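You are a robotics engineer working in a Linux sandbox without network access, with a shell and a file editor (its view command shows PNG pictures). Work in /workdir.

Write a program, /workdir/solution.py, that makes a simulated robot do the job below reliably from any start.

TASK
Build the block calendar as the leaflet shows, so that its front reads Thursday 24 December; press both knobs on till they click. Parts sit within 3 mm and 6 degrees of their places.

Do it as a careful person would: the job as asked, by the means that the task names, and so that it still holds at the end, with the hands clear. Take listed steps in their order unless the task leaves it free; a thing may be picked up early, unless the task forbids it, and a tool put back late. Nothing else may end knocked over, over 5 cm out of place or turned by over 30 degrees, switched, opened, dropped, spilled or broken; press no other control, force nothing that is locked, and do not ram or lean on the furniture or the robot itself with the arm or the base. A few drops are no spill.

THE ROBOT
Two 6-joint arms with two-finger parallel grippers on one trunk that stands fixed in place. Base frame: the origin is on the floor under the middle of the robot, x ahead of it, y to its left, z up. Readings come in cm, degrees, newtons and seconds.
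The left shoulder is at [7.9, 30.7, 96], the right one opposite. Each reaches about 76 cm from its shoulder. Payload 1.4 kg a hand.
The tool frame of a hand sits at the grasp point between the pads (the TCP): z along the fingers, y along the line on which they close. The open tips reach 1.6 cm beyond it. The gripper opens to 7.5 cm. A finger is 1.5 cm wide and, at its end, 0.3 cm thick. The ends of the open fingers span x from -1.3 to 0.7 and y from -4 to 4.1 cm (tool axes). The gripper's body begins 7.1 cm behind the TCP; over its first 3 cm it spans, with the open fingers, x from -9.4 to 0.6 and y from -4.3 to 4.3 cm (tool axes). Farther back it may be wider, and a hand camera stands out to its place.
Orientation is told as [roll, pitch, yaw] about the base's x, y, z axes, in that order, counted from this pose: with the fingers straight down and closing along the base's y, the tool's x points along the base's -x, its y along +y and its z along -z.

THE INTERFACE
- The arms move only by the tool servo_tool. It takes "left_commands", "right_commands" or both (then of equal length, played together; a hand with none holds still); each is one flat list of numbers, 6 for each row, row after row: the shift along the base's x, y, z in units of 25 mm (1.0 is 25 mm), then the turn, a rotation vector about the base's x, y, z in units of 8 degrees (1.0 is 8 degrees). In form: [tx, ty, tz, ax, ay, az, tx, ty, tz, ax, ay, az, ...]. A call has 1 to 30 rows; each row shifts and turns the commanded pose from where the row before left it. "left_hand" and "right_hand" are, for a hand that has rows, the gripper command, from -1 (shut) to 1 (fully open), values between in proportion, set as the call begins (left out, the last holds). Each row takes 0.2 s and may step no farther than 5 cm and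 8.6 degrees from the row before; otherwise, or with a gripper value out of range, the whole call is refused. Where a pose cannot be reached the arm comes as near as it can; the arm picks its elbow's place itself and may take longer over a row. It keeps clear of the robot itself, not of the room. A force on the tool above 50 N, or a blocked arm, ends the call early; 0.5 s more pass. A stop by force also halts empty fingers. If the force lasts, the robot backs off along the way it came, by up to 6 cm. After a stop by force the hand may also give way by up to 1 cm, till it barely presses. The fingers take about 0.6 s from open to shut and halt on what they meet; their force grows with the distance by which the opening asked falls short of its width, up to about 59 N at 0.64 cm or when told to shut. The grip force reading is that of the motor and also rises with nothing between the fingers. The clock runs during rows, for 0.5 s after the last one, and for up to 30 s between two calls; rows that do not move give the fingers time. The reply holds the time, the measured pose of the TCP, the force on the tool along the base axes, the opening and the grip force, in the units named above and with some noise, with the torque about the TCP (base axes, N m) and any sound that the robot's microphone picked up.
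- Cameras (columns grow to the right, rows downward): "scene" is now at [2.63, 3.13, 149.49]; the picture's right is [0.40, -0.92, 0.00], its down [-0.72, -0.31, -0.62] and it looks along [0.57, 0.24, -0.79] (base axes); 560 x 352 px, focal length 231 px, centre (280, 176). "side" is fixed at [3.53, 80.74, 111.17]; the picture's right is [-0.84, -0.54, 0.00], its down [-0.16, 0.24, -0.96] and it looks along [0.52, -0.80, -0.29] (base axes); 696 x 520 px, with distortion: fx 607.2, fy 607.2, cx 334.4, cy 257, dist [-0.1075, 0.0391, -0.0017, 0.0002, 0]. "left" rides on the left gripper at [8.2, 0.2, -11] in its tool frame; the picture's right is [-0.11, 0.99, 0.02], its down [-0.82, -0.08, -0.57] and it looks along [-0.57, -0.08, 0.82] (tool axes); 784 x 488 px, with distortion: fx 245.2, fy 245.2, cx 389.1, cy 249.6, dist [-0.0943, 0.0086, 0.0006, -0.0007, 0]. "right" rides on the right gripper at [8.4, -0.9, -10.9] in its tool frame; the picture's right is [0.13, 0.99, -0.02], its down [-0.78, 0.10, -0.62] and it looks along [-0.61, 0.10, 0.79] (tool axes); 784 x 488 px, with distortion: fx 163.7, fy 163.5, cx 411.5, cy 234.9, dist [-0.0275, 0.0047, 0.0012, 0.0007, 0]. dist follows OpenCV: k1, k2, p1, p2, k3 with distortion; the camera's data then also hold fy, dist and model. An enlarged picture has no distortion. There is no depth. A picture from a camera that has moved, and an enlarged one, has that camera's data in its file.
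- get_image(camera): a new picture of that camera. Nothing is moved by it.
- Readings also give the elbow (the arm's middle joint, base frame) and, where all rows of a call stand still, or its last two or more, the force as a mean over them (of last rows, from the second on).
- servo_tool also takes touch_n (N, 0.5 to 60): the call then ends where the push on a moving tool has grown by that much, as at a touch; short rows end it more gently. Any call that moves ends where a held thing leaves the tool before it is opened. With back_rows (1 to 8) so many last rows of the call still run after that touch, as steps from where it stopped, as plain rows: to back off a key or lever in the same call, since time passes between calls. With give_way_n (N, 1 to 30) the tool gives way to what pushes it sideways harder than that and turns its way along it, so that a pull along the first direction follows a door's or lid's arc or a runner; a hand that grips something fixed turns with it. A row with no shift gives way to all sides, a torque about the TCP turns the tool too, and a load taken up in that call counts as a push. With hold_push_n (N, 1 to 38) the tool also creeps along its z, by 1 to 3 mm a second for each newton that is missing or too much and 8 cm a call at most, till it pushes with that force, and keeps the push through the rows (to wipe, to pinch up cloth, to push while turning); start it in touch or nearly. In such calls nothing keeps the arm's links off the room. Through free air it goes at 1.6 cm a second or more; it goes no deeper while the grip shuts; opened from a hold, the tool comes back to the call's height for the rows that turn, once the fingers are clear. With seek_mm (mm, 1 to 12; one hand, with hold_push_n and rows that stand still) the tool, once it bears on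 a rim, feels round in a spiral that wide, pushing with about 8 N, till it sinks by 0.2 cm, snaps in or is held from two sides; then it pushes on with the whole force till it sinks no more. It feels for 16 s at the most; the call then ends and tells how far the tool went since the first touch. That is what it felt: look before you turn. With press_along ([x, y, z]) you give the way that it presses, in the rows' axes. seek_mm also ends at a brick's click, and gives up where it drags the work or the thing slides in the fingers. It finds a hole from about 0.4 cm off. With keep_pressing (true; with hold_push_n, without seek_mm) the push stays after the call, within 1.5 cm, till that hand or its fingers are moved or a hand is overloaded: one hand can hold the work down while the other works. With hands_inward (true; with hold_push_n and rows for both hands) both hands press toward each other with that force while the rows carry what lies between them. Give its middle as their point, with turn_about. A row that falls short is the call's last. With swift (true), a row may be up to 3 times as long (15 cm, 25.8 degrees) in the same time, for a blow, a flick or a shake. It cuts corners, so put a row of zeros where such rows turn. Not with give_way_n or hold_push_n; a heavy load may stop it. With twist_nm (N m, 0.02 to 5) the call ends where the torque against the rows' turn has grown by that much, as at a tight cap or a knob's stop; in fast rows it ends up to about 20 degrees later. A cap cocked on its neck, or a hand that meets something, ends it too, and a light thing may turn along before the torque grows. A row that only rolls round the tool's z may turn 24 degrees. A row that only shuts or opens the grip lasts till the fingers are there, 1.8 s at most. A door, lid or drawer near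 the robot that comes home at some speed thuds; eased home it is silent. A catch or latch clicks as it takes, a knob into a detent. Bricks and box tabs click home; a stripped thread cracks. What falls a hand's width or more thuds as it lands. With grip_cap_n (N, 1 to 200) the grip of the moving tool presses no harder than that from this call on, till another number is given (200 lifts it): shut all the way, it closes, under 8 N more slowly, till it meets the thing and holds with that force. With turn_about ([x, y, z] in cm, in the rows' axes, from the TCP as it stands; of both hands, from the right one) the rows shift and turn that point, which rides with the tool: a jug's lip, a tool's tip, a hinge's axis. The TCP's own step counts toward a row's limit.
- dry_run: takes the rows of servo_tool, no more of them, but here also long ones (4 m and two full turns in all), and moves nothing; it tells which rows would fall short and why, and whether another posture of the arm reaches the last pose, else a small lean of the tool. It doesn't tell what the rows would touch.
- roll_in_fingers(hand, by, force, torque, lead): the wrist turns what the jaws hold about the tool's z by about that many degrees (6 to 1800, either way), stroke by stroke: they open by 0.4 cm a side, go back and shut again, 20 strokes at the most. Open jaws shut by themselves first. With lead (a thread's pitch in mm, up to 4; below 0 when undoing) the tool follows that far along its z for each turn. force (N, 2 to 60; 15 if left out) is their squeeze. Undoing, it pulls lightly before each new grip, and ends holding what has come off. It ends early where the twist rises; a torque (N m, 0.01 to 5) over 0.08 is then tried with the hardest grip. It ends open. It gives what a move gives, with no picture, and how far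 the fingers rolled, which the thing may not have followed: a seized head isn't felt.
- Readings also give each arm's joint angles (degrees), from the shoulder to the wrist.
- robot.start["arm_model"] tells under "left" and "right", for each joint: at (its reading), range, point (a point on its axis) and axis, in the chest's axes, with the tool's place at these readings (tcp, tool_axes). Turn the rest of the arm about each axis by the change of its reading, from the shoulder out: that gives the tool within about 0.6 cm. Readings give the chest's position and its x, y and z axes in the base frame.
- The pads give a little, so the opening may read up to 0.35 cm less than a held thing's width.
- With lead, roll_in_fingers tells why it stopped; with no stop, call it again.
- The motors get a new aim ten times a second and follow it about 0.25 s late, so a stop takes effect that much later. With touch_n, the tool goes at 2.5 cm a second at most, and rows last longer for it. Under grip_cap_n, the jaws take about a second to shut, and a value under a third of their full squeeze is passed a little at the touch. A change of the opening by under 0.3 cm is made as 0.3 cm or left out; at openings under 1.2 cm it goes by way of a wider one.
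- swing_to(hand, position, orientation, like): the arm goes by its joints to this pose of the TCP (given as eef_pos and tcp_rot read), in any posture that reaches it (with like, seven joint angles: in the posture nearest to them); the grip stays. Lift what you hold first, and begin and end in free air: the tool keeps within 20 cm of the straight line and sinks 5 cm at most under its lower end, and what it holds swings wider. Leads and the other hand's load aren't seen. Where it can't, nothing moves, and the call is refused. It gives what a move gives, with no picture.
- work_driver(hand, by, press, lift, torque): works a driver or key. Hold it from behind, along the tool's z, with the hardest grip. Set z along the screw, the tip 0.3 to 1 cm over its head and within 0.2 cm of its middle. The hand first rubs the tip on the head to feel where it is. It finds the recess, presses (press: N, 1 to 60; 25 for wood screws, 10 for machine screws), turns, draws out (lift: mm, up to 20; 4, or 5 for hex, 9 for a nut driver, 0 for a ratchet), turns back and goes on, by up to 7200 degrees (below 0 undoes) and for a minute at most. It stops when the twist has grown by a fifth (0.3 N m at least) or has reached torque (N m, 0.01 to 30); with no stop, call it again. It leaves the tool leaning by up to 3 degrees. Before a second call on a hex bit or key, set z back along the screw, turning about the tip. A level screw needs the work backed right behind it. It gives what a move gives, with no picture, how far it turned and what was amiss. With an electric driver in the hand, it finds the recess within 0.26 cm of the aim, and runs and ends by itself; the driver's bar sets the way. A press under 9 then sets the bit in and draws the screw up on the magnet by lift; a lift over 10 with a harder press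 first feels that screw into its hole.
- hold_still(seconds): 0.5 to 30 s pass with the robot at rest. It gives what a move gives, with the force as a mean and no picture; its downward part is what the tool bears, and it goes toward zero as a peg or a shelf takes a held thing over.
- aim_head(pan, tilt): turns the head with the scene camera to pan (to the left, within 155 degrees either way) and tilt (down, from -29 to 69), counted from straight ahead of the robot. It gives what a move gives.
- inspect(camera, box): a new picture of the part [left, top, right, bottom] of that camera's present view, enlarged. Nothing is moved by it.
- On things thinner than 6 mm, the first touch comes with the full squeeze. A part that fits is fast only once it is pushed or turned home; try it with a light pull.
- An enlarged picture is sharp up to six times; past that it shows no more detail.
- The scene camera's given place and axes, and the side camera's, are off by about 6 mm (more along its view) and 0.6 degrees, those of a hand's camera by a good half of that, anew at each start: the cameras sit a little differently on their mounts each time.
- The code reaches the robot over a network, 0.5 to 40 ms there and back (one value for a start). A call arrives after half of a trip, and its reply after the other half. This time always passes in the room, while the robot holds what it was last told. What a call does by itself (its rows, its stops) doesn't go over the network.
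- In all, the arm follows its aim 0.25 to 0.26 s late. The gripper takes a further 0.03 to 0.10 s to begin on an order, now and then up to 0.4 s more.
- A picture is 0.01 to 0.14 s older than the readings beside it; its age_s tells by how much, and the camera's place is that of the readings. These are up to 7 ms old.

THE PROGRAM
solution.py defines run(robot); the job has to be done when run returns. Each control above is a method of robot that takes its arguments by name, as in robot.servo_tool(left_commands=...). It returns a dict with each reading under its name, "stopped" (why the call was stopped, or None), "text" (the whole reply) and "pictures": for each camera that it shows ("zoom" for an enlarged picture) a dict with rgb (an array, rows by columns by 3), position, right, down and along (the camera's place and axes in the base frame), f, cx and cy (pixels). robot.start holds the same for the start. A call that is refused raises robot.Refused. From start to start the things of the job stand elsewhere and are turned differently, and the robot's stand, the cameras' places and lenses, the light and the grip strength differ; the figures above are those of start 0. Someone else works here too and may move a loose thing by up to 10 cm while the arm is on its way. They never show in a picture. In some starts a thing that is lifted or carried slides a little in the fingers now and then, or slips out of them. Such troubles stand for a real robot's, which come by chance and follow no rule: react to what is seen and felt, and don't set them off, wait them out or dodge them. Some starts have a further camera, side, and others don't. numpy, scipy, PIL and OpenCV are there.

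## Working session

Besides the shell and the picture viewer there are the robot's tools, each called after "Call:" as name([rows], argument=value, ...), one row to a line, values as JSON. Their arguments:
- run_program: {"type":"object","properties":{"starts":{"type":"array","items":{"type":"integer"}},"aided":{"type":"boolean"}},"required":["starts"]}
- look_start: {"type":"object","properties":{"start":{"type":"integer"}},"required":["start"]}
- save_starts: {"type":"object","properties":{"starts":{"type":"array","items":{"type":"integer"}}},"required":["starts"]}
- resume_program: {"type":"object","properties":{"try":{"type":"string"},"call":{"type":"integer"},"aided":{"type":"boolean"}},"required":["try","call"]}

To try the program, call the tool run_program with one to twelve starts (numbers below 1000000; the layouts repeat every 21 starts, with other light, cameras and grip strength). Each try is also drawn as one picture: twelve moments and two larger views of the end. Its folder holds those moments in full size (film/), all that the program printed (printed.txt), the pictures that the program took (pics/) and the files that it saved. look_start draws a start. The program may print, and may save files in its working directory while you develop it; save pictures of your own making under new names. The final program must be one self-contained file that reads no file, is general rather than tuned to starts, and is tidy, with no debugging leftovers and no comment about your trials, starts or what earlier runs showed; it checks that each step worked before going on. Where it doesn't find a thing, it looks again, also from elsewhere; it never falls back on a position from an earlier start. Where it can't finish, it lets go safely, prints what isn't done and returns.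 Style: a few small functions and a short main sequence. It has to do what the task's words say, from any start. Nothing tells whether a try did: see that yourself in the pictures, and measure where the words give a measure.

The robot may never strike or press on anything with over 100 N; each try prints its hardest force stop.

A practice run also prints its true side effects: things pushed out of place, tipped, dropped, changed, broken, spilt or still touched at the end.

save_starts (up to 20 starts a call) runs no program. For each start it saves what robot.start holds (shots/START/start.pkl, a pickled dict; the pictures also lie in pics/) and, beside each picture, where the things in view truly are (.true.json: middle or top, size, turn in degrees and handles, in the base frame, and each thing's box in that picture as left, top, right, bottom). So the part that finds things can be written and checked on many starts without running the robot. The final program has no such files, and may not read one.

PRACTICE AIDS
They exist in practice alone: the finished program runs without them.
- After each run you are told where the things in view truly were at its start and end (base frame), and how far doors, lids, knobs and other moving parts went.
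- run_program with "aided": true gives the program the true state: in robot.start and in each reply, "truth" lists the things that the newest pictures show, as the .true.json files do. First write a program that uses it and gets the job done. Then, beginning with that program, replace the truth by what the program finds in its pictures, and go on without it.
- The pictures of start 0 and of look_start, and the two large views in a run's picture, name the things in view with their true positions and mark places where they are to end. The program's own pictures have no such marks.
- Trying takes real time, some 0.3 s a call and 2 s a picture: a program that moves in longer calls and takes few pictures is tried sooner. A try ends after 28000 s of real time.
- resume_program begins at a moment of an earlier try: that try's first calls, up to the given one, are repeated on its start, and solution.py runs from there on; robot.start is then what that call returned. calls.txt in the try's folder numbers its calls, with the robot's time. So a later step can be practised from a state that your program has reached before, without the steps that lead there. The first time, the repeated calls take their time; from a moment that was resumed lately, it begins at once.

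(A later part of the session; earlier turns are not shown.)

```bash
cd /workdir && cat src/a_geom.py src/b_kin.py src/c_shapes.py src/d_parts.py
```

```text
import collections
import dataclasses
import functools
import itertools

import cv2
import numpy as np
from scipy import ndimage
from scipy.spatial import ConvexHull
from scipy.spatial.transform import Rotation

X, Y, Z = np.eye(3)
rad = np.radians


# ---------------------------------------------------------------- poses (4 x 4, in cm and radians)

def pose(shift=(0, 0, 0), turn=(0, 0, 0)):
    """Poses from shifts and rotation vectors; both may be stacks."""
    shift, turn = np.broadcast_arrays(np.asarray(shift, float), np.asarray(turn, float))
    out = np.zeros(shift.shape[:-1] + (4, 4))
    out[..., :3, :3] = Rotation.from_rotvec(turn.reshape(-1, 3).copy()).as_matrix().reshape(shift.shape + (3,))
    out[..., :3, 3] = shift
    out[..., 3, 3] = 1
    return out


inv = np.linalg.inv


def apply(T, points):
    return points @ np.swapaxes(T[..., :3, :3], -1, -2) + T[..., None, :3, 3]


def gap(a, b):
    """Shift and rotation vector, in the outer axes, that take pose a to pose b."""
    turn = Rotation.from_matrix(b[..., :3, :3] @ np.swapaxes(a[..., :3, :3], -1, -2)).as_rotvec()
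    return np.concatenate([b[..., :3, 3] - a[..., :3, 3], turn], -1)


def moved(T, step):
    """The inverse of gap: pose T, shifted and turned about its own origin."""
    step = np.asarray(step, float)
    out = pose(turn=step[..., 3:]) @ T
    out[..., :3, 3] = T[..., :3, 3] + step[..., :3]
    return out


def above(T, height):
    return pose(np.multiply.outer(height, Z)) @ T


def norm(v):
    return np.linalg.norm(v, axis=-1)


def unit(v):
    return v / np.maximum(norm(v), 1e-9)[..., None]


def dot(a, b):
    return (a * b).sum(-1)


def angle(a, b, axis):
    """Signed angle from a to b about the axis."""
    return np.arctan2(dot(np.cross(a, b), axis), dot(a, b) - dot(a, axis) * dot(b, axis))
# ---------------------------------------------------------------- kinematics

JOINTS = [0, 1, 3, 4, 5, 6]


class Chain:
    """One arm: a turntable, three parallel hinges and a two-axis wrist."""

    def __init__(self, model, chest):
        self.rest = rad(model["at"])[JOINTS]
        self.limits = rad(model["range"])[JOINTS]
        self.points = np.array(model["point"])[JOINTS] + chest
        self.axes = unit(np.array(model["axis"])[JOINTS])
        turn = Rotation.from_matrix(np.transpose(model["tool_axes"])).as_rotvec()
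        self.tool = pose(np.add(model["tcp"], chest), turn)
        self.wrist = self.points[4] + self.axes[4] * dot(self.points[5] - self.points[4], self.axes[4])
        self.out = np.cross(self.axes[1], Z)

    def links(self, q):
        """How each link has moved from the rest posture."""
        T, links = np.eye(4), []
        for j, (point, axis) in enumerate(zip(self.points, self.axes)):
            T = T @ pose(point, (q - self.rest)[..., j, None] * axis) @ pose(-point)
            links.append(T)
        return links

    def forward(self, q):
        return self.links(q)[-1] @ self.tool

    def inverse(self, T):
        """Joint angles for tool poses, and the least room to a joint's end (below 0: out of reach)."""
        base, shoulder, elbow, hinge = self.points[:4]
        across = self.axes[1]
        change = T @ inv(self.tool)
        R = change[..., :3, :3]
        wrist = R @ self.wrist + change[..., :3, 3] - base
        swing = angle(self.out, wrist, self.axes[0])
        back = pose(turn=-swing[..., None] * self.axes[0])[..., :3, :3]
        R, wrist = back @ R, (back @ wrist[..., None])[..., 0] + base
        pitch = angle(self.axes[5], R @ self.axes[5], across)
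        tilt = pose(turn=pitch[..., None] * across)[..., :3, :3]
        span = wrist + tilt @ (hinge - self.wrist) - shoulder
        upper, fore, length = norm(elbow - shoulder), norm(hinge - elbow), norm(span)
        bend = np.arccos(np.clip((length ** 2 - upper ** 2 - fore ** 2) / (2 * upper * fore), -1, 1))
        lift = angle(elbow - shoulder, span, across) - np.arctan2(fore * np.sin(bend), upper + fore * np.cos(bend))
        fold = bend - angle(elbow - shoulder, hinge - elbow, across)
        R = np.swapaxes(tilt, -1, -2) @ R
        yaw = angle(self.axes[5], R @ self.axes[5], self.axes[4])
        roll = angle(self.axes[4] @ R, self.axes[4], self.axes[5])
        q = self.rest + np.stack([swing, lift, fold, pitch - lift - fold, yaw, roll], -1)
        middle = self.limits.mean(1)
        q = (q - middle + np.pi) % (2 * np.pi) - np.pi + middle
        room = np.minimum(q - self.limits[:, 0], self.limits[:, 1] - q).min(-1)
        return q, np.minimum(room, bend - rad(15))
# ---------------------------------------------------------------- shapes

class Solid:
    """The convex hull of some points."""

    def __init__(self, corners):
        self.corners = np.asarray(corners, float)
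        planes = np.unique(ConvexHull(self.corners).equations.round(6), axis=0)
        self.normals, self.offsets = planes[:, :3], planes[:, 3]

    def distance(self, points):
        return (points @ self.normals.T + self.offsets).max(-1)

    def hides(self, points, eye, margin):
        """Whether the solid, grown by the margin, lies between each point and the eye."""
        start = points @ self.normals.T + self.offsets - margin
        rate = (eye - points) @ self.normals.T + 1e-12
        enter = np.where(rate < 0, -start / rate, 0).max(-1)
        leave = np.where(rate > 0, -start / rate, 1).min(-1)
        return enter < leave

    def outline(self, eye, count=60):
        """Points of the silhouette, and its direction there."""
        rays = self.corners - eye
        sight = unit(rays.mean(0))
        across = unit(np.cross(sight, (0.1, 0.2, 1)))
        flat = rays @ np.stack([across, np.cross(sight, across)], 1) / (rays @ sight)[:, None]
        loop = ConvexHull(flat).vertices
        loop = np.append(loop, loop[0])
        way = np.append(0, np.cumsum(norm(np.diff(flat[loop], axis=0))))
        at = (np.arange(count) + 0.5) / count * way[-1]
        step = np.searchsorted(way, at) - 1
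        a, b = self.corners[loop[step]], self.corners[loop[step + 1]]
        return a + ((at - way[step]) / np.diff(way)[step])[:, None] * (b - a), unit(b - a)


def box(x, y, z):
    """Each side is a range, or a length that lies evenly about zero."""
    return Solid(list(itertools.product(*[(-s / 2, s / 2) if np.isscalar(s) else s for s in (x, y, z)])))


def circle(count):
    turns = np.arange(count) * 2 * np.pi / count
    return np.stack([np.cos(turns), np.sin(turns), 0 * turns], -1)


def turned(*profile):
    """A solid of revolution about z, from radii and heights."""
    return Solid(np.concatenate([radius * circle(36) + height * Z for radius, height in profile]))


def dotted(a, b, spacing):
    count = max(int(norm(b - a) / spacing), 1)
    return a + (np.arange(count)[:, None] + 0.5) / count * (b - a)


class Shape:
    """A part at its nominal size: the room that it takes and the edges that a camera sees of it."""

    def __init__(self, boxes=(), bevel=0.0, rounded=()):
        self.bevel, self.rounded = bevel, rounded
        self.solids = [*boxes, *rounded]
        self.corners = np.concatenate([solid.corners for solid in self.solids])
        self.size = np.ptp(self.corners, axis=0)
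        self.spacing = 0.1 + self.size.max() / 70
        self.edges = np.concatenate([np.zeros((0, 4, 3))] + [self.box_edges(solid) for solid in boxes])
        self.marks = np.zeros((0, 3, 3))

    def distance(self, points):
        return np.min([solid.distance(points) for solid in self.solids], axis=0)

    def box_edges(self, solid):
        """Points on the box's free edges, each with the edge's direction and its two faces' normals."""
        found = []
        for a, b in itertools.combinations(solid.corners, 2):
            if np.count_nonzero(a - b) == 1:
                first, second = np.diag(np.sign(a - solid.corners.mean(0)))[a == b]
                points = dotted(a, b, self.spacing)
                beside = [self.distance(points + side * (first - second)) for side in (-0.02, 0.02)]
                found += [(p, unit(b - a), first, second) for p in points[np.min(beside, axis=0) > 0]]
        return np.array(found)

    def mark(self, points, tangents, normal):
        """Adds a line on a face."""
        self.marks = np.concatenate([self.marks, np.stack(np.broadcast_arrays(points, tangents, normal), 1)])

    def hole(self, middle, radius, normal):
        self.mark(middle + radius * circle(16), np.cross(Z, circle(16)), normal)

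    def pocket(self, middle, length, width):
        corners = middle + np.array([(-1, -1, 0), (1, -1, 0), (1, 1, 0), (-1, 1, 0)]) * (length / 2, width / 2, 0)
        for a, b in zip(corners, np.roll(corners, 1, 0)):
            self.mark(dotted(a, b, self.spacing), unit(b - a), Z)

    def lines(self, eye):
        """What faces the eye: points, their lines' directions and their weights."""
        points, tangents, first, second = np.swapaxes(self.edges, 0, 1)
        sight = unit(eye - points)
        facing = np.stack([dot(sight, first), dot(sight, second)])
        crease = facing.min(0) > 0
        out = unit(np.cross(tangents, sight))
        out = np.where(crease[:, None], unit(first + second), out * np.sign(dot(out, first + second))[:, None])
        shown = (facing.max(0) > 0) & ~(crease & (facing.min(0) < 0.04)) & ~self.hides(points, eye, -0.01)
        points = points + self.bevel * (out - first - second)
        sets = [(points[shown], tangents[shown], np.where(crease[shown], 0.5, 1.0))]
        points, tangents, normals = np.swapaxes(self.marks, 0, 1)
        shown = (dot(unit(eye - points), normals) > 0.3) & ~self.hides(points, eye, -0.01)
        sets.append((points[shown], tangents[shown], np.full(shown.sum(), 0.4)))
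        for solid in self.rounded:
            points, tangents = solid.outline(eye)
            shown = ~self.hides(points, eye, -0.02)
            sets.append((points[shown], tangents[shown], np.full(shown.sum(), 0.8)))
        return [np.concatenate(column) for column in zip(*sets)]

    def hides(self, points, eye, margin):
        return np.any([solid.hides(points, eye, margin) for solid in self.solids], axis=0)


# ---------------------------------------------------------------- the kit, at its nominal size
# A part's axes are those of the finished calendar: x to the reader's right, y to the back, z up.

POST_X, ROW_Y = 5.43, 1.41
UPRIGHT, FACE_DOWN, UPSIDE_DOWN, FACE_UP = ROLLS = pose(turn=np.outer(range(4), X) * np.pi / 2)
ON_END = pose(turn=np.outer((-1, 1), Y) * np.pi / 2)


def spins(count):
    return pose(turn=np.outer(range(count), Z) * 2 * np.pi / count)


def plinth_shape():
    shape = Shape([box(14.04, (-1.24, 4.06), 2.58), box(14.04, (-4.06, -1.24), (-1.29, -0.52))])
    shape.pocket((-POST_X, ROW_Y, 1.29), 1.28, 3.26)
    shape.pocket((POST_X, ROW_Y, 1.29), 1.28, 3.26)
    shape.pocket((0, ROW_Y, 1.29), 8.93, 4.68)
    shape.pocket((0, -2.73, -0.52), 8.82, 2.22)
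    return shape


def post_shape():
    pin = turned((0.4, 1.2), (0.4, 3.82), (0.24, 3.98))
    return Shape([box(1.4, 4.2, (-2.55, 1.76)), box(1, 3, (-3.96, -2.55))], 0.11, [pin])


def rail_shape():
    ridges = [box(8.4, (y - 0.155, y + 0.155), (0.465, 0.725)) for y in (-1.28, 1.28)]
    shape = Shape([box(13.64, 4.2, (-0.725, 0.465)), *ridges])
    for x in (-POST_X, POST_X):
        shape.hole((x, 0, 0.465), 0.48, Z)
        shape.hole((x, 0, -0.725), 0.48, -Z)
    return shape


def knob_shape():
    shape = Shape(rounded=[turned((0.71, -1.04), (0.85, -0.58), (0.82, 0.45), (0.49, 0.88), (0.01, 1.06))])
    shape.hole((0, 0, -1.04), 0.45, -Z)
    return shape


def lettered(size, bevel, ink, faces):
    return Shape([box(*size)], bevel)


@dataclasses.dataclass
class Kind:
    name: str
    shape: Shape
    grips: list                 # the line on which the fingers close, the point between them, the width there
    depth: float                # how far beyond the TCP that point is held
    rests: np.ndarray           # how it may be put on the table
    homes: tuple = ()           # its places on the plinth
    entry: float = 0.0          # how far above its place it meets the parts that guide it
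    symmetry: int = 1           # how many turns about z look the same
    leans: tuple = ()           # turns out of a rest (axis times degrees) from which it drops back into it
    home_lean: float = 0.0      # a forward lean at its place that keeps the rear finger off the cubes


def kit():
    """The kinds of parts in the leaflet's order."""
    middle = np.zeros(3)
    cube = dict(grips=[(axis, middle, 4.2) for axis in (Y, X, Z)], depth=2.1, rests=np.concatenate([ROLLS, ON_END]),
                leans=[20 * axis for axis in (X, Y)])
    bar = dict(grips=[(axis, x * X, 2.0) for axis in (Y, Z) for x in (0, -2.8, 2.8)], depth=1.4, rests=ROLLS,
               leans=[31 * X], entry=0.3)
    return [
        Kind("plinth", plinth_shape(), [(Y, (0, ROW_Y, 0.6), 5.3)], 1.0, ROLLS[:1]),
        Kind("post", post_shape(), [(Y, 0.6 * Z, 4.2), (X, 0.6 * Z, 1.4)], 1.0, ROLLS[:1],
             homes=[(-POST_X, ROW_Y, 3.84), (POST_X, ROW_Y, 3.84)], entry=1.4, symmetry=2),
        Kind("red cube", lettered((4.2, 4.2, 4.2), 0.11, 1, ""), homes=[(-2.17, ROW_Y, 3.1)], entry=0.3, **cube),
        Kind("green cube", lettered((4.2, 4.2, 4.2), 0.11, 1, ""), homes=[(2.17, ROW_Y, 3.1)], entry=4.2, **cube),
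        Kind("weekday bar", lettered((8.44, 2, 2), 0.1, -1, ""), homes=[(0, -2.72, 0.2)], home_lean=12, **bar),
        Kind("rail", rail_shape(), [(Y, (x, 0, 0.08), 4.2) for x in (0, -5, 5)], 1.25, ROLLS,
             homes=[(0, ROW_Y, 6.32)], entry=2.2, symmetry=2),
        Kind("knob", knob_shape(), [(Y, middle, 1.67)], 1.2, np.array([UPRIGHT, *ON_END]),
             homes=[(-POST_X, ROW_Y, 7.83), (POST_X, ROW_Y, 7.83)], entry=1.0, symmetry=24, leans=[8 * Y, 15 * Y]),
        Kind("month bar", lettered((8.44, 2, 2), 0.1, 1, ""), homes=[(0, ROW_Y, 7.79)], **bar),
    ]


# ---------------------------------------------------------------- the hand, in tool axes

# Sections of a finger from its tip back: z, the x of its slanted edge, its thickness.
FINGER = [(1.6, -0.46, 0.29), (0.26, -1.62, 0.52), (-1.2, -2.9, 0.79), (-3, -4.8, 1.5), (-4.3, -6.6, 2.0),
          (-5.4, -9.4, 2.45), (-6.7, -9.4, 2.45)]


def finger(sections, side, opening, count=2):
    return [(x, side * (opening / 2 + y), z)
            for z, back, thick in sections for x in np.linspace(back, 0.65, count) for y in (0, thick)]


def hand_solids(opening):
    """The two fingertips, then the rest of the hand."""
    fingers = [Solid(finger(sections, side, opening)) for sections in (FINGER[:3], FINGER[2:]) for side in (-1, 1)]
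    return fingers + [box((-9.4, 0.7), max(8.6, opening + 5), (-8.8, -6)), box((-7.5, -1.4), 6, (-30, -8.8))]


def hand_balls(opening):
    """Middles and radii of balls that cover the hand and its camera."""
    balls = [(*point, 0) for side in (-1, 1) for point in finger(FINGER, side, opening, 3)]
    balls += [(x, y, -7.4, 1.3) for x in (-7.6, -4, -0.5) for y in (-3, 0, 3)]
    balls += [(-4.4, 0, -11, 4), (-4.4, 0, -16.6, 6.5), (1.5, 0, -12, 0.8), (5, 0, -12, 0.8), (8.4, 0, -11.6, 2)]
    return np.array(balls)[:, :3], np.array(balls)[:, 3]
```

```bash
cd /workdir && cat src/e_fit.py src/f_state.py src/g_arm.py
```

```text
# ---------------------------------------------------------------- fitting a shape to a picture

DIRECTIONS = 12


def camera_pose(picture):
    axes = np.stack([picture[key] for key in ("right", "down", "along")], 1)
    return pose(picture["position"], Rotation.from_matrix(axes).as_rotvec())


def sample(image, pixels):
    """The image at pixel places of any array shape."""
    flat = np.float32(pixels).reshape(len(pixels), -1, 2)
    values = cv2.remap(image, flat, None, cv2.INTER_LINEAR, borderMode=cv2.BORDER_REPLICATE)
    return values.reshape(pixels.shape[:-1] + image.shape[2:])


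class View:
    """An enlarged picture, which has no distortion, with its edges."""

    def __init__(self, picture):
        self.rgb, self.f = picture["rgb"], picture["f"]
        self.centre = np.array([picture["cx"], picture["cy"]]) - 0.5
        self.size = np.array(self.rgb.shape[1::-1])
        self.smooth = cv2.GaussianBlur(np.float32(self.rgb), (0, 0), 0.8)

    def pixels(self, points):
        return self.f * points[..., :2] / np.maximum(points[..., 2:], 0.1) + self.centre

    def shows(self, points, border=4):
        pixels = self.pixels(points)
        return ((pixels > border) & (pixels < self.size - 1 - border)).all(-1)

    def edge_distance(self):
        """For each direction, how many pixels away the nearest edge across that direction is."""
        image = cv2.GaussianBlur(np.sqrt(self.smooth + 10), (0, 0), 1.0)
        dx, dy = (np.int16(100 * cv2.Sobel(image, cv2.CV_32F, *order)) for order in ((1, 0), (0, 1)))
        strength = np.hypot(dx, dy)
        grain = float(np.median(strength[::4, ::4].max(-1)))
        rows, columns = np.nonzero(cv2.Canny(dx, dy, max(2 * grain, 30), max(3 * grain, 50), L2gradient=True))
        at = rows, columns, strength[rows, columns].argmax(-1)
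        direction = np.arctan2(dy[at], dx[at]) / np.pi
        maps = []
        for k in range(DIRECTIONS):
            near = np.abs((direction - k / DIRECTIONS + 0.5) % 1 - 0.5) < 1.1 / DIRECTIONS
            blank = np.ones(self.rgb.shape[:2], np.uint8)
            blank[rows[near], columns[near]] = 0
            maps.append(cv2.distanceTransform(blank, cv2.DIST_L2, 3))
        return np.array(maps)


class Outline:
    """The lines of a shape that a view should show, at pose T in the camera's axes and in the shape's units."""

    def __init__(self, view, shape, T, hidden):
        self.view, self.T = view, T
        lines = shape.lines(inv(T)[:3, 3])
        points = apply(T, lines[0])
        shown = view.shows(points) & ~hidden(points)
        self.share = shown.mean()
        self.points, self.tangents, self.weights = (column[shown] for column in lines)

    def project(self, T):
        """Pixel places, the directions across the lines, and how the places move with the pose."""
        points = apply(T, self.points)
        pixels = self.view.pixels(points)
        along = unit(self.view.pixels(apply(T, self.points + 0.01 * self.tangents)) - pixels)
        rates = (self.view.pixels(apply(moved(T, 1e-4 * np.eye(6)), self.points)) - pixels) / 1e-4
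        return pixels, along[:, ::-1] * (1, -1), rates

    def search(self, spread, count):
        """Poses within the spread (a covariance) at which the lines lie near edges of their direction."""
        chance = np.random.default_rng(0)
        pixels, across, rates = self.project(self.T)
        some = chance.permutation(len(pixels))[:140]
        root = np.linalg.cholesky(spread).T
        rates = np.float32(root @ rates[:, some].reshape(6, -1))
        sizes, axes = np.linalg.eigh(rates @ rates.T / len(some))
        sizes = np.sqrt(np.maximum(sizes, 1e-6))
        layer = np.round(np.arctan2(across[some, 1], across[some, 0]) / np.pi * DIRECTIONS).astype(int) % DIRECTIONS
        steps = np.vstack([np.zeros(6), 1.3 * chance.normal(size=(3000, 6))])
        for reach in np.geomspace(max(sizes.max() / 3, 3), 2.5, 2 + int(np.log2(1 + sizes.max() / 4))):
            at = np.clip(pixels[some] + 0.5 + (steps @ rates).reshape(len(steps), -1, 2), 0, self.view.size - 1)
            at = at.astype(np.int32)
            away = self.view.edge_distance[layer, at[..., 1], at[..., 0]]
            cost = np.minimum(away / reach, 1) @ self.weights[some] / self.weights[some].sum()
            ranked, best = steps[np.argsort(cost + 0.002 * dot(steps, steps))[:600]], []
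            while len(ranked) and len(best) < 24:
                best.append(ranked[0])
                ranked = ranked[norm((ranked - ranked[0]) @ axes * sizes) > 0.6 * reach]
            stray = chance.normal(size=(70, len(best), 6)) * np.minimum(0.35 * reach / sizes, 0.7) @ axes.T
            steps = np.vstack([best, (best + stray).reshape(-1, 6)])
        return moved(self.T, np.array(best[:count]) @ root)

    def offsets(self, pixels, across, reach):
        """How far across each line the best edge lies, and how clear it is (0 to 1)."""
        steps = np.arange(-reach - 1.5, reach + 1.6, 0.5)
        along = across[:, ::-1] * (1, -1)
        line = pixels[:, None] + steps[:, None] * across[:, None]
        colours = np.mean([sample(self.view.smooth, line + k * along[:, None]) for k in (-3, -1.5, 0, 1.5, 3)], 0)
        slope = norm(colours[:, 2:] - colours[:, :-2]) / np.sqrt(colours.mean((1, 2)) + 10)[:, None]
        before, here, after = slope[:, :-2], slope[:, 1:-1], slope[:, 2:]
        peaks = np.where((here >= before) & (here > after), here, 0)
        best = np.arange(len(pixels)), (np.sqrt(peaks) * np.exp(-(steps[2:-2] / reach) ** 2)).argmax(1)
        bend = np.minimum(before[best] - 2 * here[best] + after[best], -1e-6)
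        fraction = np.clip((before[best] - after[best]) / (2 * bend), -0.5, 0.5)
        return steps[2:-2][best[1]] + 0.5 * fraction, np.clip((peaks[best] - 0.08) / 0.25, 0, 1)

    def refine(self, T, prior, spread, reaches):
        """Draws the pose onto the edges. Gives it with the edges' information on it, their pull and the match."""
        stiffness = inv(spread)
        for reach in reaches:
            pixels, across, rates = self.project(T)
            offsets, clear = self.offsets(pixels, across, reach)
            rates, step = dot(rates, across).T, np.zeros(6)
            for _ in range(3):
                weights = 0.3 * self.weights ** 2 * clear / (1 + ((offsets - rates @ step) / (0.4 * reach)) ** 2) ** 2
                information = rates.T @ (weights[:, None] * rates)
                step = np.linalg.solve(information + stiffness, rates.T @ (weights * offsets) + stiffness @ gap(T, prior))
            T = moved(T, step)
        left = offsets - rates @ step
        self.hits = np.minimum(2 * clear, 1) * np.exp(-(left / 1.5) ** 2)
        return Fit(np.average(self.hits, weights=self.weights), T, information, rates.T @ (weights * left), self.share)


Fit = collections.namedtuple("Fit", "match T information pull share")


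def fit_shape(view, shape, prior, spread, hidden):
    """The best pose of the shape near the prior one, or None if too little of it is in view."""
    outline = Outline(view, shape, prior, hidden)
    if len(outline.points) < 15:
        return None
    fits = [outline.refine(prior, prior, spread, (5, 3, 2.5))]
    if fits[0].match < 0.85:
        fits += [outline.refine(T, prior, spread, (5, 3, 2.5)) for T in outline.search(spread, 4)]
    best = max(fits, key=lambda fit: fit.match)
    outline = Outline(view, shape, best.T, hidden)
    return outline.refine(best.T, prior, spread, (4, 3, 2, 2)) if len(outline.points) >= 15 else None


# ---------------------------------------------------------------- what is known of the robot and the parts

class Trouble(Exception):
    """A step has not worked; the caller looks afresh and tries again."""


def scatter(shift, turn):
    """Standard deviations of a pose, from cm and degrees."""
    return np.append(np.broadcast_to(shift, 3), rad(np.broadcast_to(turn, 3)))


class Belief:
    """A Kalman filter over all that is uncertain: the arms' errors, the cameras, the table and the parts."""

    def __init__(self):
        self.x, self.spread = np.zeros(0), np.zeros((0, 0))

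    def add(self, deviations, values=0.0):
        slot = slice(len(self.x), len(self.x) + len(deviations))
        self.x = np.append(self.x, np.broadcast_to(values, len(deviations)))
        self.spread = np.pad(self.spread, (0, len(deviations)))
        self.loosen(slot, deviations)
        return slot

    def loosen(self, slot, deviations):
        self.spread[slot, slot] += np.diag(np.square(deviations))

    def rewrite(self, slot, rates, values):
        """Gives the slot new values that depend on the old state by these rates."""
        change = np.eye(len(self.x))
        change[slot], self.x[slot] = rates, values
        self.spread = change @ self.spread @ change.T

    def linear(self, place):
        """The pose that a function of the state gives, and its rates of change."""
        poses = place(self.x + 1e-5 * np.eye(len(self.x) + 1, len(self.x), -1))
        return poses[0], gap(poses[0], poses[1:]).T / 1e-5

    def weigh(self, rates, information, pull):
        """What a measured pose would change: the state, its spread, and how surprising that is."""
        shared = self.spread @ rates.T
        gain = inv(np.eye(6) + information @ rates @ shared)
        step = shared @ gain @ pull
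        return step, shared @ gain @ information @ shared.T, gain @ pull @ rates @ step

    def learn(self, rates, information, pull):
        step, shrink, _ = self.weigh(rates, information, pull)
        self.x, self.spread = self.x + step, self.spread - (shrink + shrink.T) / 2


class Part:
    """One part. It rides on a hand, on the plinth or on nothing; T is None while its place is unknown."""

    def __init__(self, belief, kind):
        self.belief, self.kind, self.shape = belief, kind, kind.shape
        self.slot = belief.add(np.zeros(6))
        self.bulk = belief.add([0.05 / self.shape.size.max()])
        self.T = self.carrier = self.home = None

    def place(self, x):
        T = moved(self.T, x[..., self.slot])
        return T if self.carrier is None else self.carrier.place(x) @ T

    @property
    def pose(self):
        return self.place(self.belief.x)

    def put(self, carrier, place, deviations):
        """From now on it rides on the carrier, at about this place (a function of the state)."""
        T, rates = self.belief.linear(place if carrier is None else lambda x: inv(carrier.place(x)) @ place(x))
        self.T, self.carrier = T, carrier
        self.belief.rewrite(self.slot, rates, 0)
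        self.belief.loosen(self.slot, deviations)

    def upset(self):
        """How far it may have moved unnoticed."""
        if isinstance(self.carrier, Arm):
            return scatter((0.35, 0.05, 0.35), (1.5, 7, 1.5))
        return scatter(0.15, 3) if self.carrier else scatter((0.3, 0.3, 0), (0, 0, 4))


class Head:
    """The scene camera."""

    name = "scene"

    def __init__(self, belief, picture):
        self.lens, self.T = picture, camera_pose(picture)
        self.slot = belief.add(scatter(0.6, 0.6))

    def camera(self, x):
        return moved(self.T, x[..., self.slot])


# ---------------------------------------------------------------- an arm

PARKED = rad([-80, -30, 95, 75, 90, 0])
PLAY = rad([0.15, 0.12, 0.15, 0.35, 0.35, 0.3])
FRICTION = rad([0.27, 0.8, 0.48, 0.45, 0.45, 0.37])
STIFFNESS = np.repeat([7000, 1350], 3)      # N cm to the radian
TOUCH = 3.0                                 # an upward force, in N, that friction does not feign


def friction(turns):
    """How far each joint trails its aim after turning by so much."""
    return FRICTION * np.tanh(turns / rad(0.15))


class Arm:
    """Moves one arm, and knows its hand's true pose from the readings and the believed errors."""

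    def __init__(self, robot, belief, name):
        self.robot, self.belief, self.name = robot, belief, name
        self.chain = Chain(robot.start["arm_model"][name], robot.start["chest position"])
        self.zeros = belief.add(rad([0.6, 0.7, 1.2, 2, 1.5, 2.5]))
        self.play = belief.add(PLAY)
        self.sag = belief.add(rad([1, 0.5, 0.4, 0.4]))
        self.stand = belief.add(scatter((0.9, 0.6, 0.3), (0.4, 1, 0.3)))
        self.bracket = belief.add(scatter(0.45, 0.35))
        self.q, self.held, self.snaps = self.chain.rest, None, 0
        self.note(robot.start)
        self.lens = robot.start["pictures"][name]
        self.mount = inv(self.read) @ camera_pose(self.lens)
        self.aim = self.q

    def note(self, reply):
        """Takes in the readings. The joints' play is forgotten as they travel."""
        turn = Rotation.from_euler("xyz", reply[f"{self.name}_tcp_rot"], degrees=True).as_rotvec()
        self.read = pose(reply[f"{self.name}_eef_pos"], turn) @ pose(turn=np.pi * Y)
        self.opening = reply[f"{self.name}_grip_width"]
        self.force = np.array(reply.get(f"{self.name}_mean force", reply[f"{self.name}_ft_force"]))
        before, self.q = self.q, self.chain.inverse(self.read)[0]
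        kept = np.exp(-norm(self.q - before) / rad(40))
        self.belief.rewrite(self.play, kept * np.eye(len(self.belief.x))[self.play], kept * self.belief.x[self.play])
        self.belief.loosen(self.play, PLAY * np.sqrt(1 - kept ** 2))

    def place(self, x, q=None):
        q = self.q if q is None else q
        links = self.chain.links(q)
        overhang = np.cross(Z, (links[-1] @ self.chain.tool)[:3, 2])
        load = np.array([overhang @ links[j][:3, :3] @ self.chain.axes[j] for j in (3, 4)])
        q = q + x[..., self.zeros] + x[..., self.play]
        q[..., 3:5] += x[..., self.sag][..., :2] * load + x[..., self.sag][..., 2:] * np.tanh(6 * load)
        foot = pose(self.chain.points[0])
        return moved(foot, x[..., self.stand]) @ inv(foot) @ self.chain.forward(q)

    @property
    def pose(self):
        return self.place(self.belief.x)

    def camera(self, x):
        return self.place(x) @ moved(self.mount, x[..., self.bracket])

    def joints(self, T):
        """The joint readings at which the hand truly has this pose."""
        aim = T
        for _ in range(4):
            q, room = self.chain.inverse(aim)
            aim = moved(aim, gap(self.place(self.belief.x, q), T))
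        if room < 0:
            raise Trouble(f"the {self.name} arm does not reach")
        return q

    def send(self, aims, **options):
        """Commands these joint angles, one for each row."""
        poses = self.chain.forward(np.vstack([self.aim, aims]))
        rows = gap(poses[:-1], poses[1:]) / np.repeat([2.5, rad(8)], 3)
        for first in range(0, len(rows), 30):
            options[f"{self.name}_commands"] = rows[first:first + 30].ravel().tolist()
            reply = self.robot.servo_tool(**options)
            self.note(reply)
            self.snaps += "snap" in reply["text"] or "click" in reply["text"]
            if reply["stopped"]:
                self.aim = self.q
                raise Trouble(reply["stopped"])
        self.aim = aims[-1]

    def follow(self, postures):
        """Goes through the postures, with each joint's aim ahead of them by what its friction takes."""
        path = np.vstack([self.q, postures])
        earlier = path[np.maximum(np.arange(len(postures)) - 3, 0)]
        self.send(path[1:] + friction(path[1:] - earlier))
        return self.q - earlier[-1]

    def retune(self, turned):
        """After a move in free air, each joint that turned trails its aim by just its friction."""
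        trust = np.clip(np.abs(turned) / rad(1.3), 0.15, 1)
        lead = trust * friction(turned) + (1 - trust) * (self.aim - self.q)
        self.aim = self.q + np.clip(lead, -1.2 * FRICTION, 1.2 * FRICTION)

    def grip(self, opening):
        self.send([self.q] * 2, **{f"{self.name}_hand": float(np.clip(opening / 3.75 - 1, -1, 1))})

    def sweep(self, postures):
        """Goes through the postures by even turns of the joints."""
        path = []
        for a, b in zip([self.q, *postures], postures):
            poses = self.chain.forward(np.linspace(a, b, 21))
            steps = gap(poses[:-1], poses[1:])
            count = int(20 * max(norm(steps[:, :3]).max() / 3, norm(steps[:, 3:]).max() / rad(6))) + 1
            path += list(np.linspace(a, b, count + 1)[1:])
        self.retune(self.follow(path))

    def line(self, T, pace=1.0):
        """Goes straight to the pose, by at most so many cm a row."""
        step = gap(self.read, self.chain.forward(self.joints(T)))
        count = int(max(norm(step[:3]) / pace, norm(step[3:]) / rad(5))) + 1
        path = moved(self.read, np.outer(np.arange(1, count + 1) / count, step))
        return self.follow(self.chain.inverse(path)[0])

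    def glide(self, T, within=0.4, pace=1.0):
        """Goes straight to the pose and corrects itself till it is near enough, or has come down on something."""
        for _ in range(7):
            turned = self.line(T, pace)
            miss = gap(self.pose, T)
            if self.force[2] > 1.5 * TOUCH and miss[2] < 0:
                self.send([self.q])
                break
            self.retune(turned)
            if norm(miss * (1, 1, 0.6, 3, 3, 3)) < within:
                break
        if norm(miss[:3]) > within + 0.6:
            raise Trouble(f"something is in the {self.name} hand's way")

    def lower(self, T):
        """Sinks toward the pose till the hand bears on something. Gives how far above the pose that is."""
        stalls, height = 0, self.pose[2, 3] - T[2, 3]
        while stalls < (2 if self.force[2] > TOUCH else 4) and height > -0.8:
            turned = self.line(above(T, height - 0.4 - 0.2 * stalls))
            sunk = height - (self.pose[2, 3] - T[2, 3])
            stalls, height = stalls + 1 if sunk < 0.12 else 0, height - sunk
            if not stalls and self.force[2] < TOUCH:
                self.retune(turned)
        self.send([self.q])
        return height

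    def press(self, done):
        """Pushes straight down, harder and harder up to 40 N, till that has done its work."""
        start = self.q
        levers = gap(self.chain.forward(start), self.chain.forward(start + 1e-4 * np.eye(6)))[:, 2] / 1e-4
        for push in range(4, 58, 3):
            if done() or self.force[2] > 38:
                break
            self.send([start - push * levers / STIFFNESS] * 3)
        self.send(np.linspace(self.aim, start, 6))

    def balls(self, q, opening):
        """Middles and radii of balls over the hand and the forearm, with more to spare away from the fingertips."""
        links, points = self.chain.links(q), self.chain.points
        middles, radii = hand_balls(opening)
        radii = radii + 0.06 * norm(middles - (0, 0, 1.6) - middles * Y)
        forearm = apply(links[2], np.linspace(points[2], points[3], 5))
        return (np.concatenate([apply(links[-1] @ self.chain.tool, middles), forearm], -2),
                np.append(radii, np.full(5, 6.5)))
```

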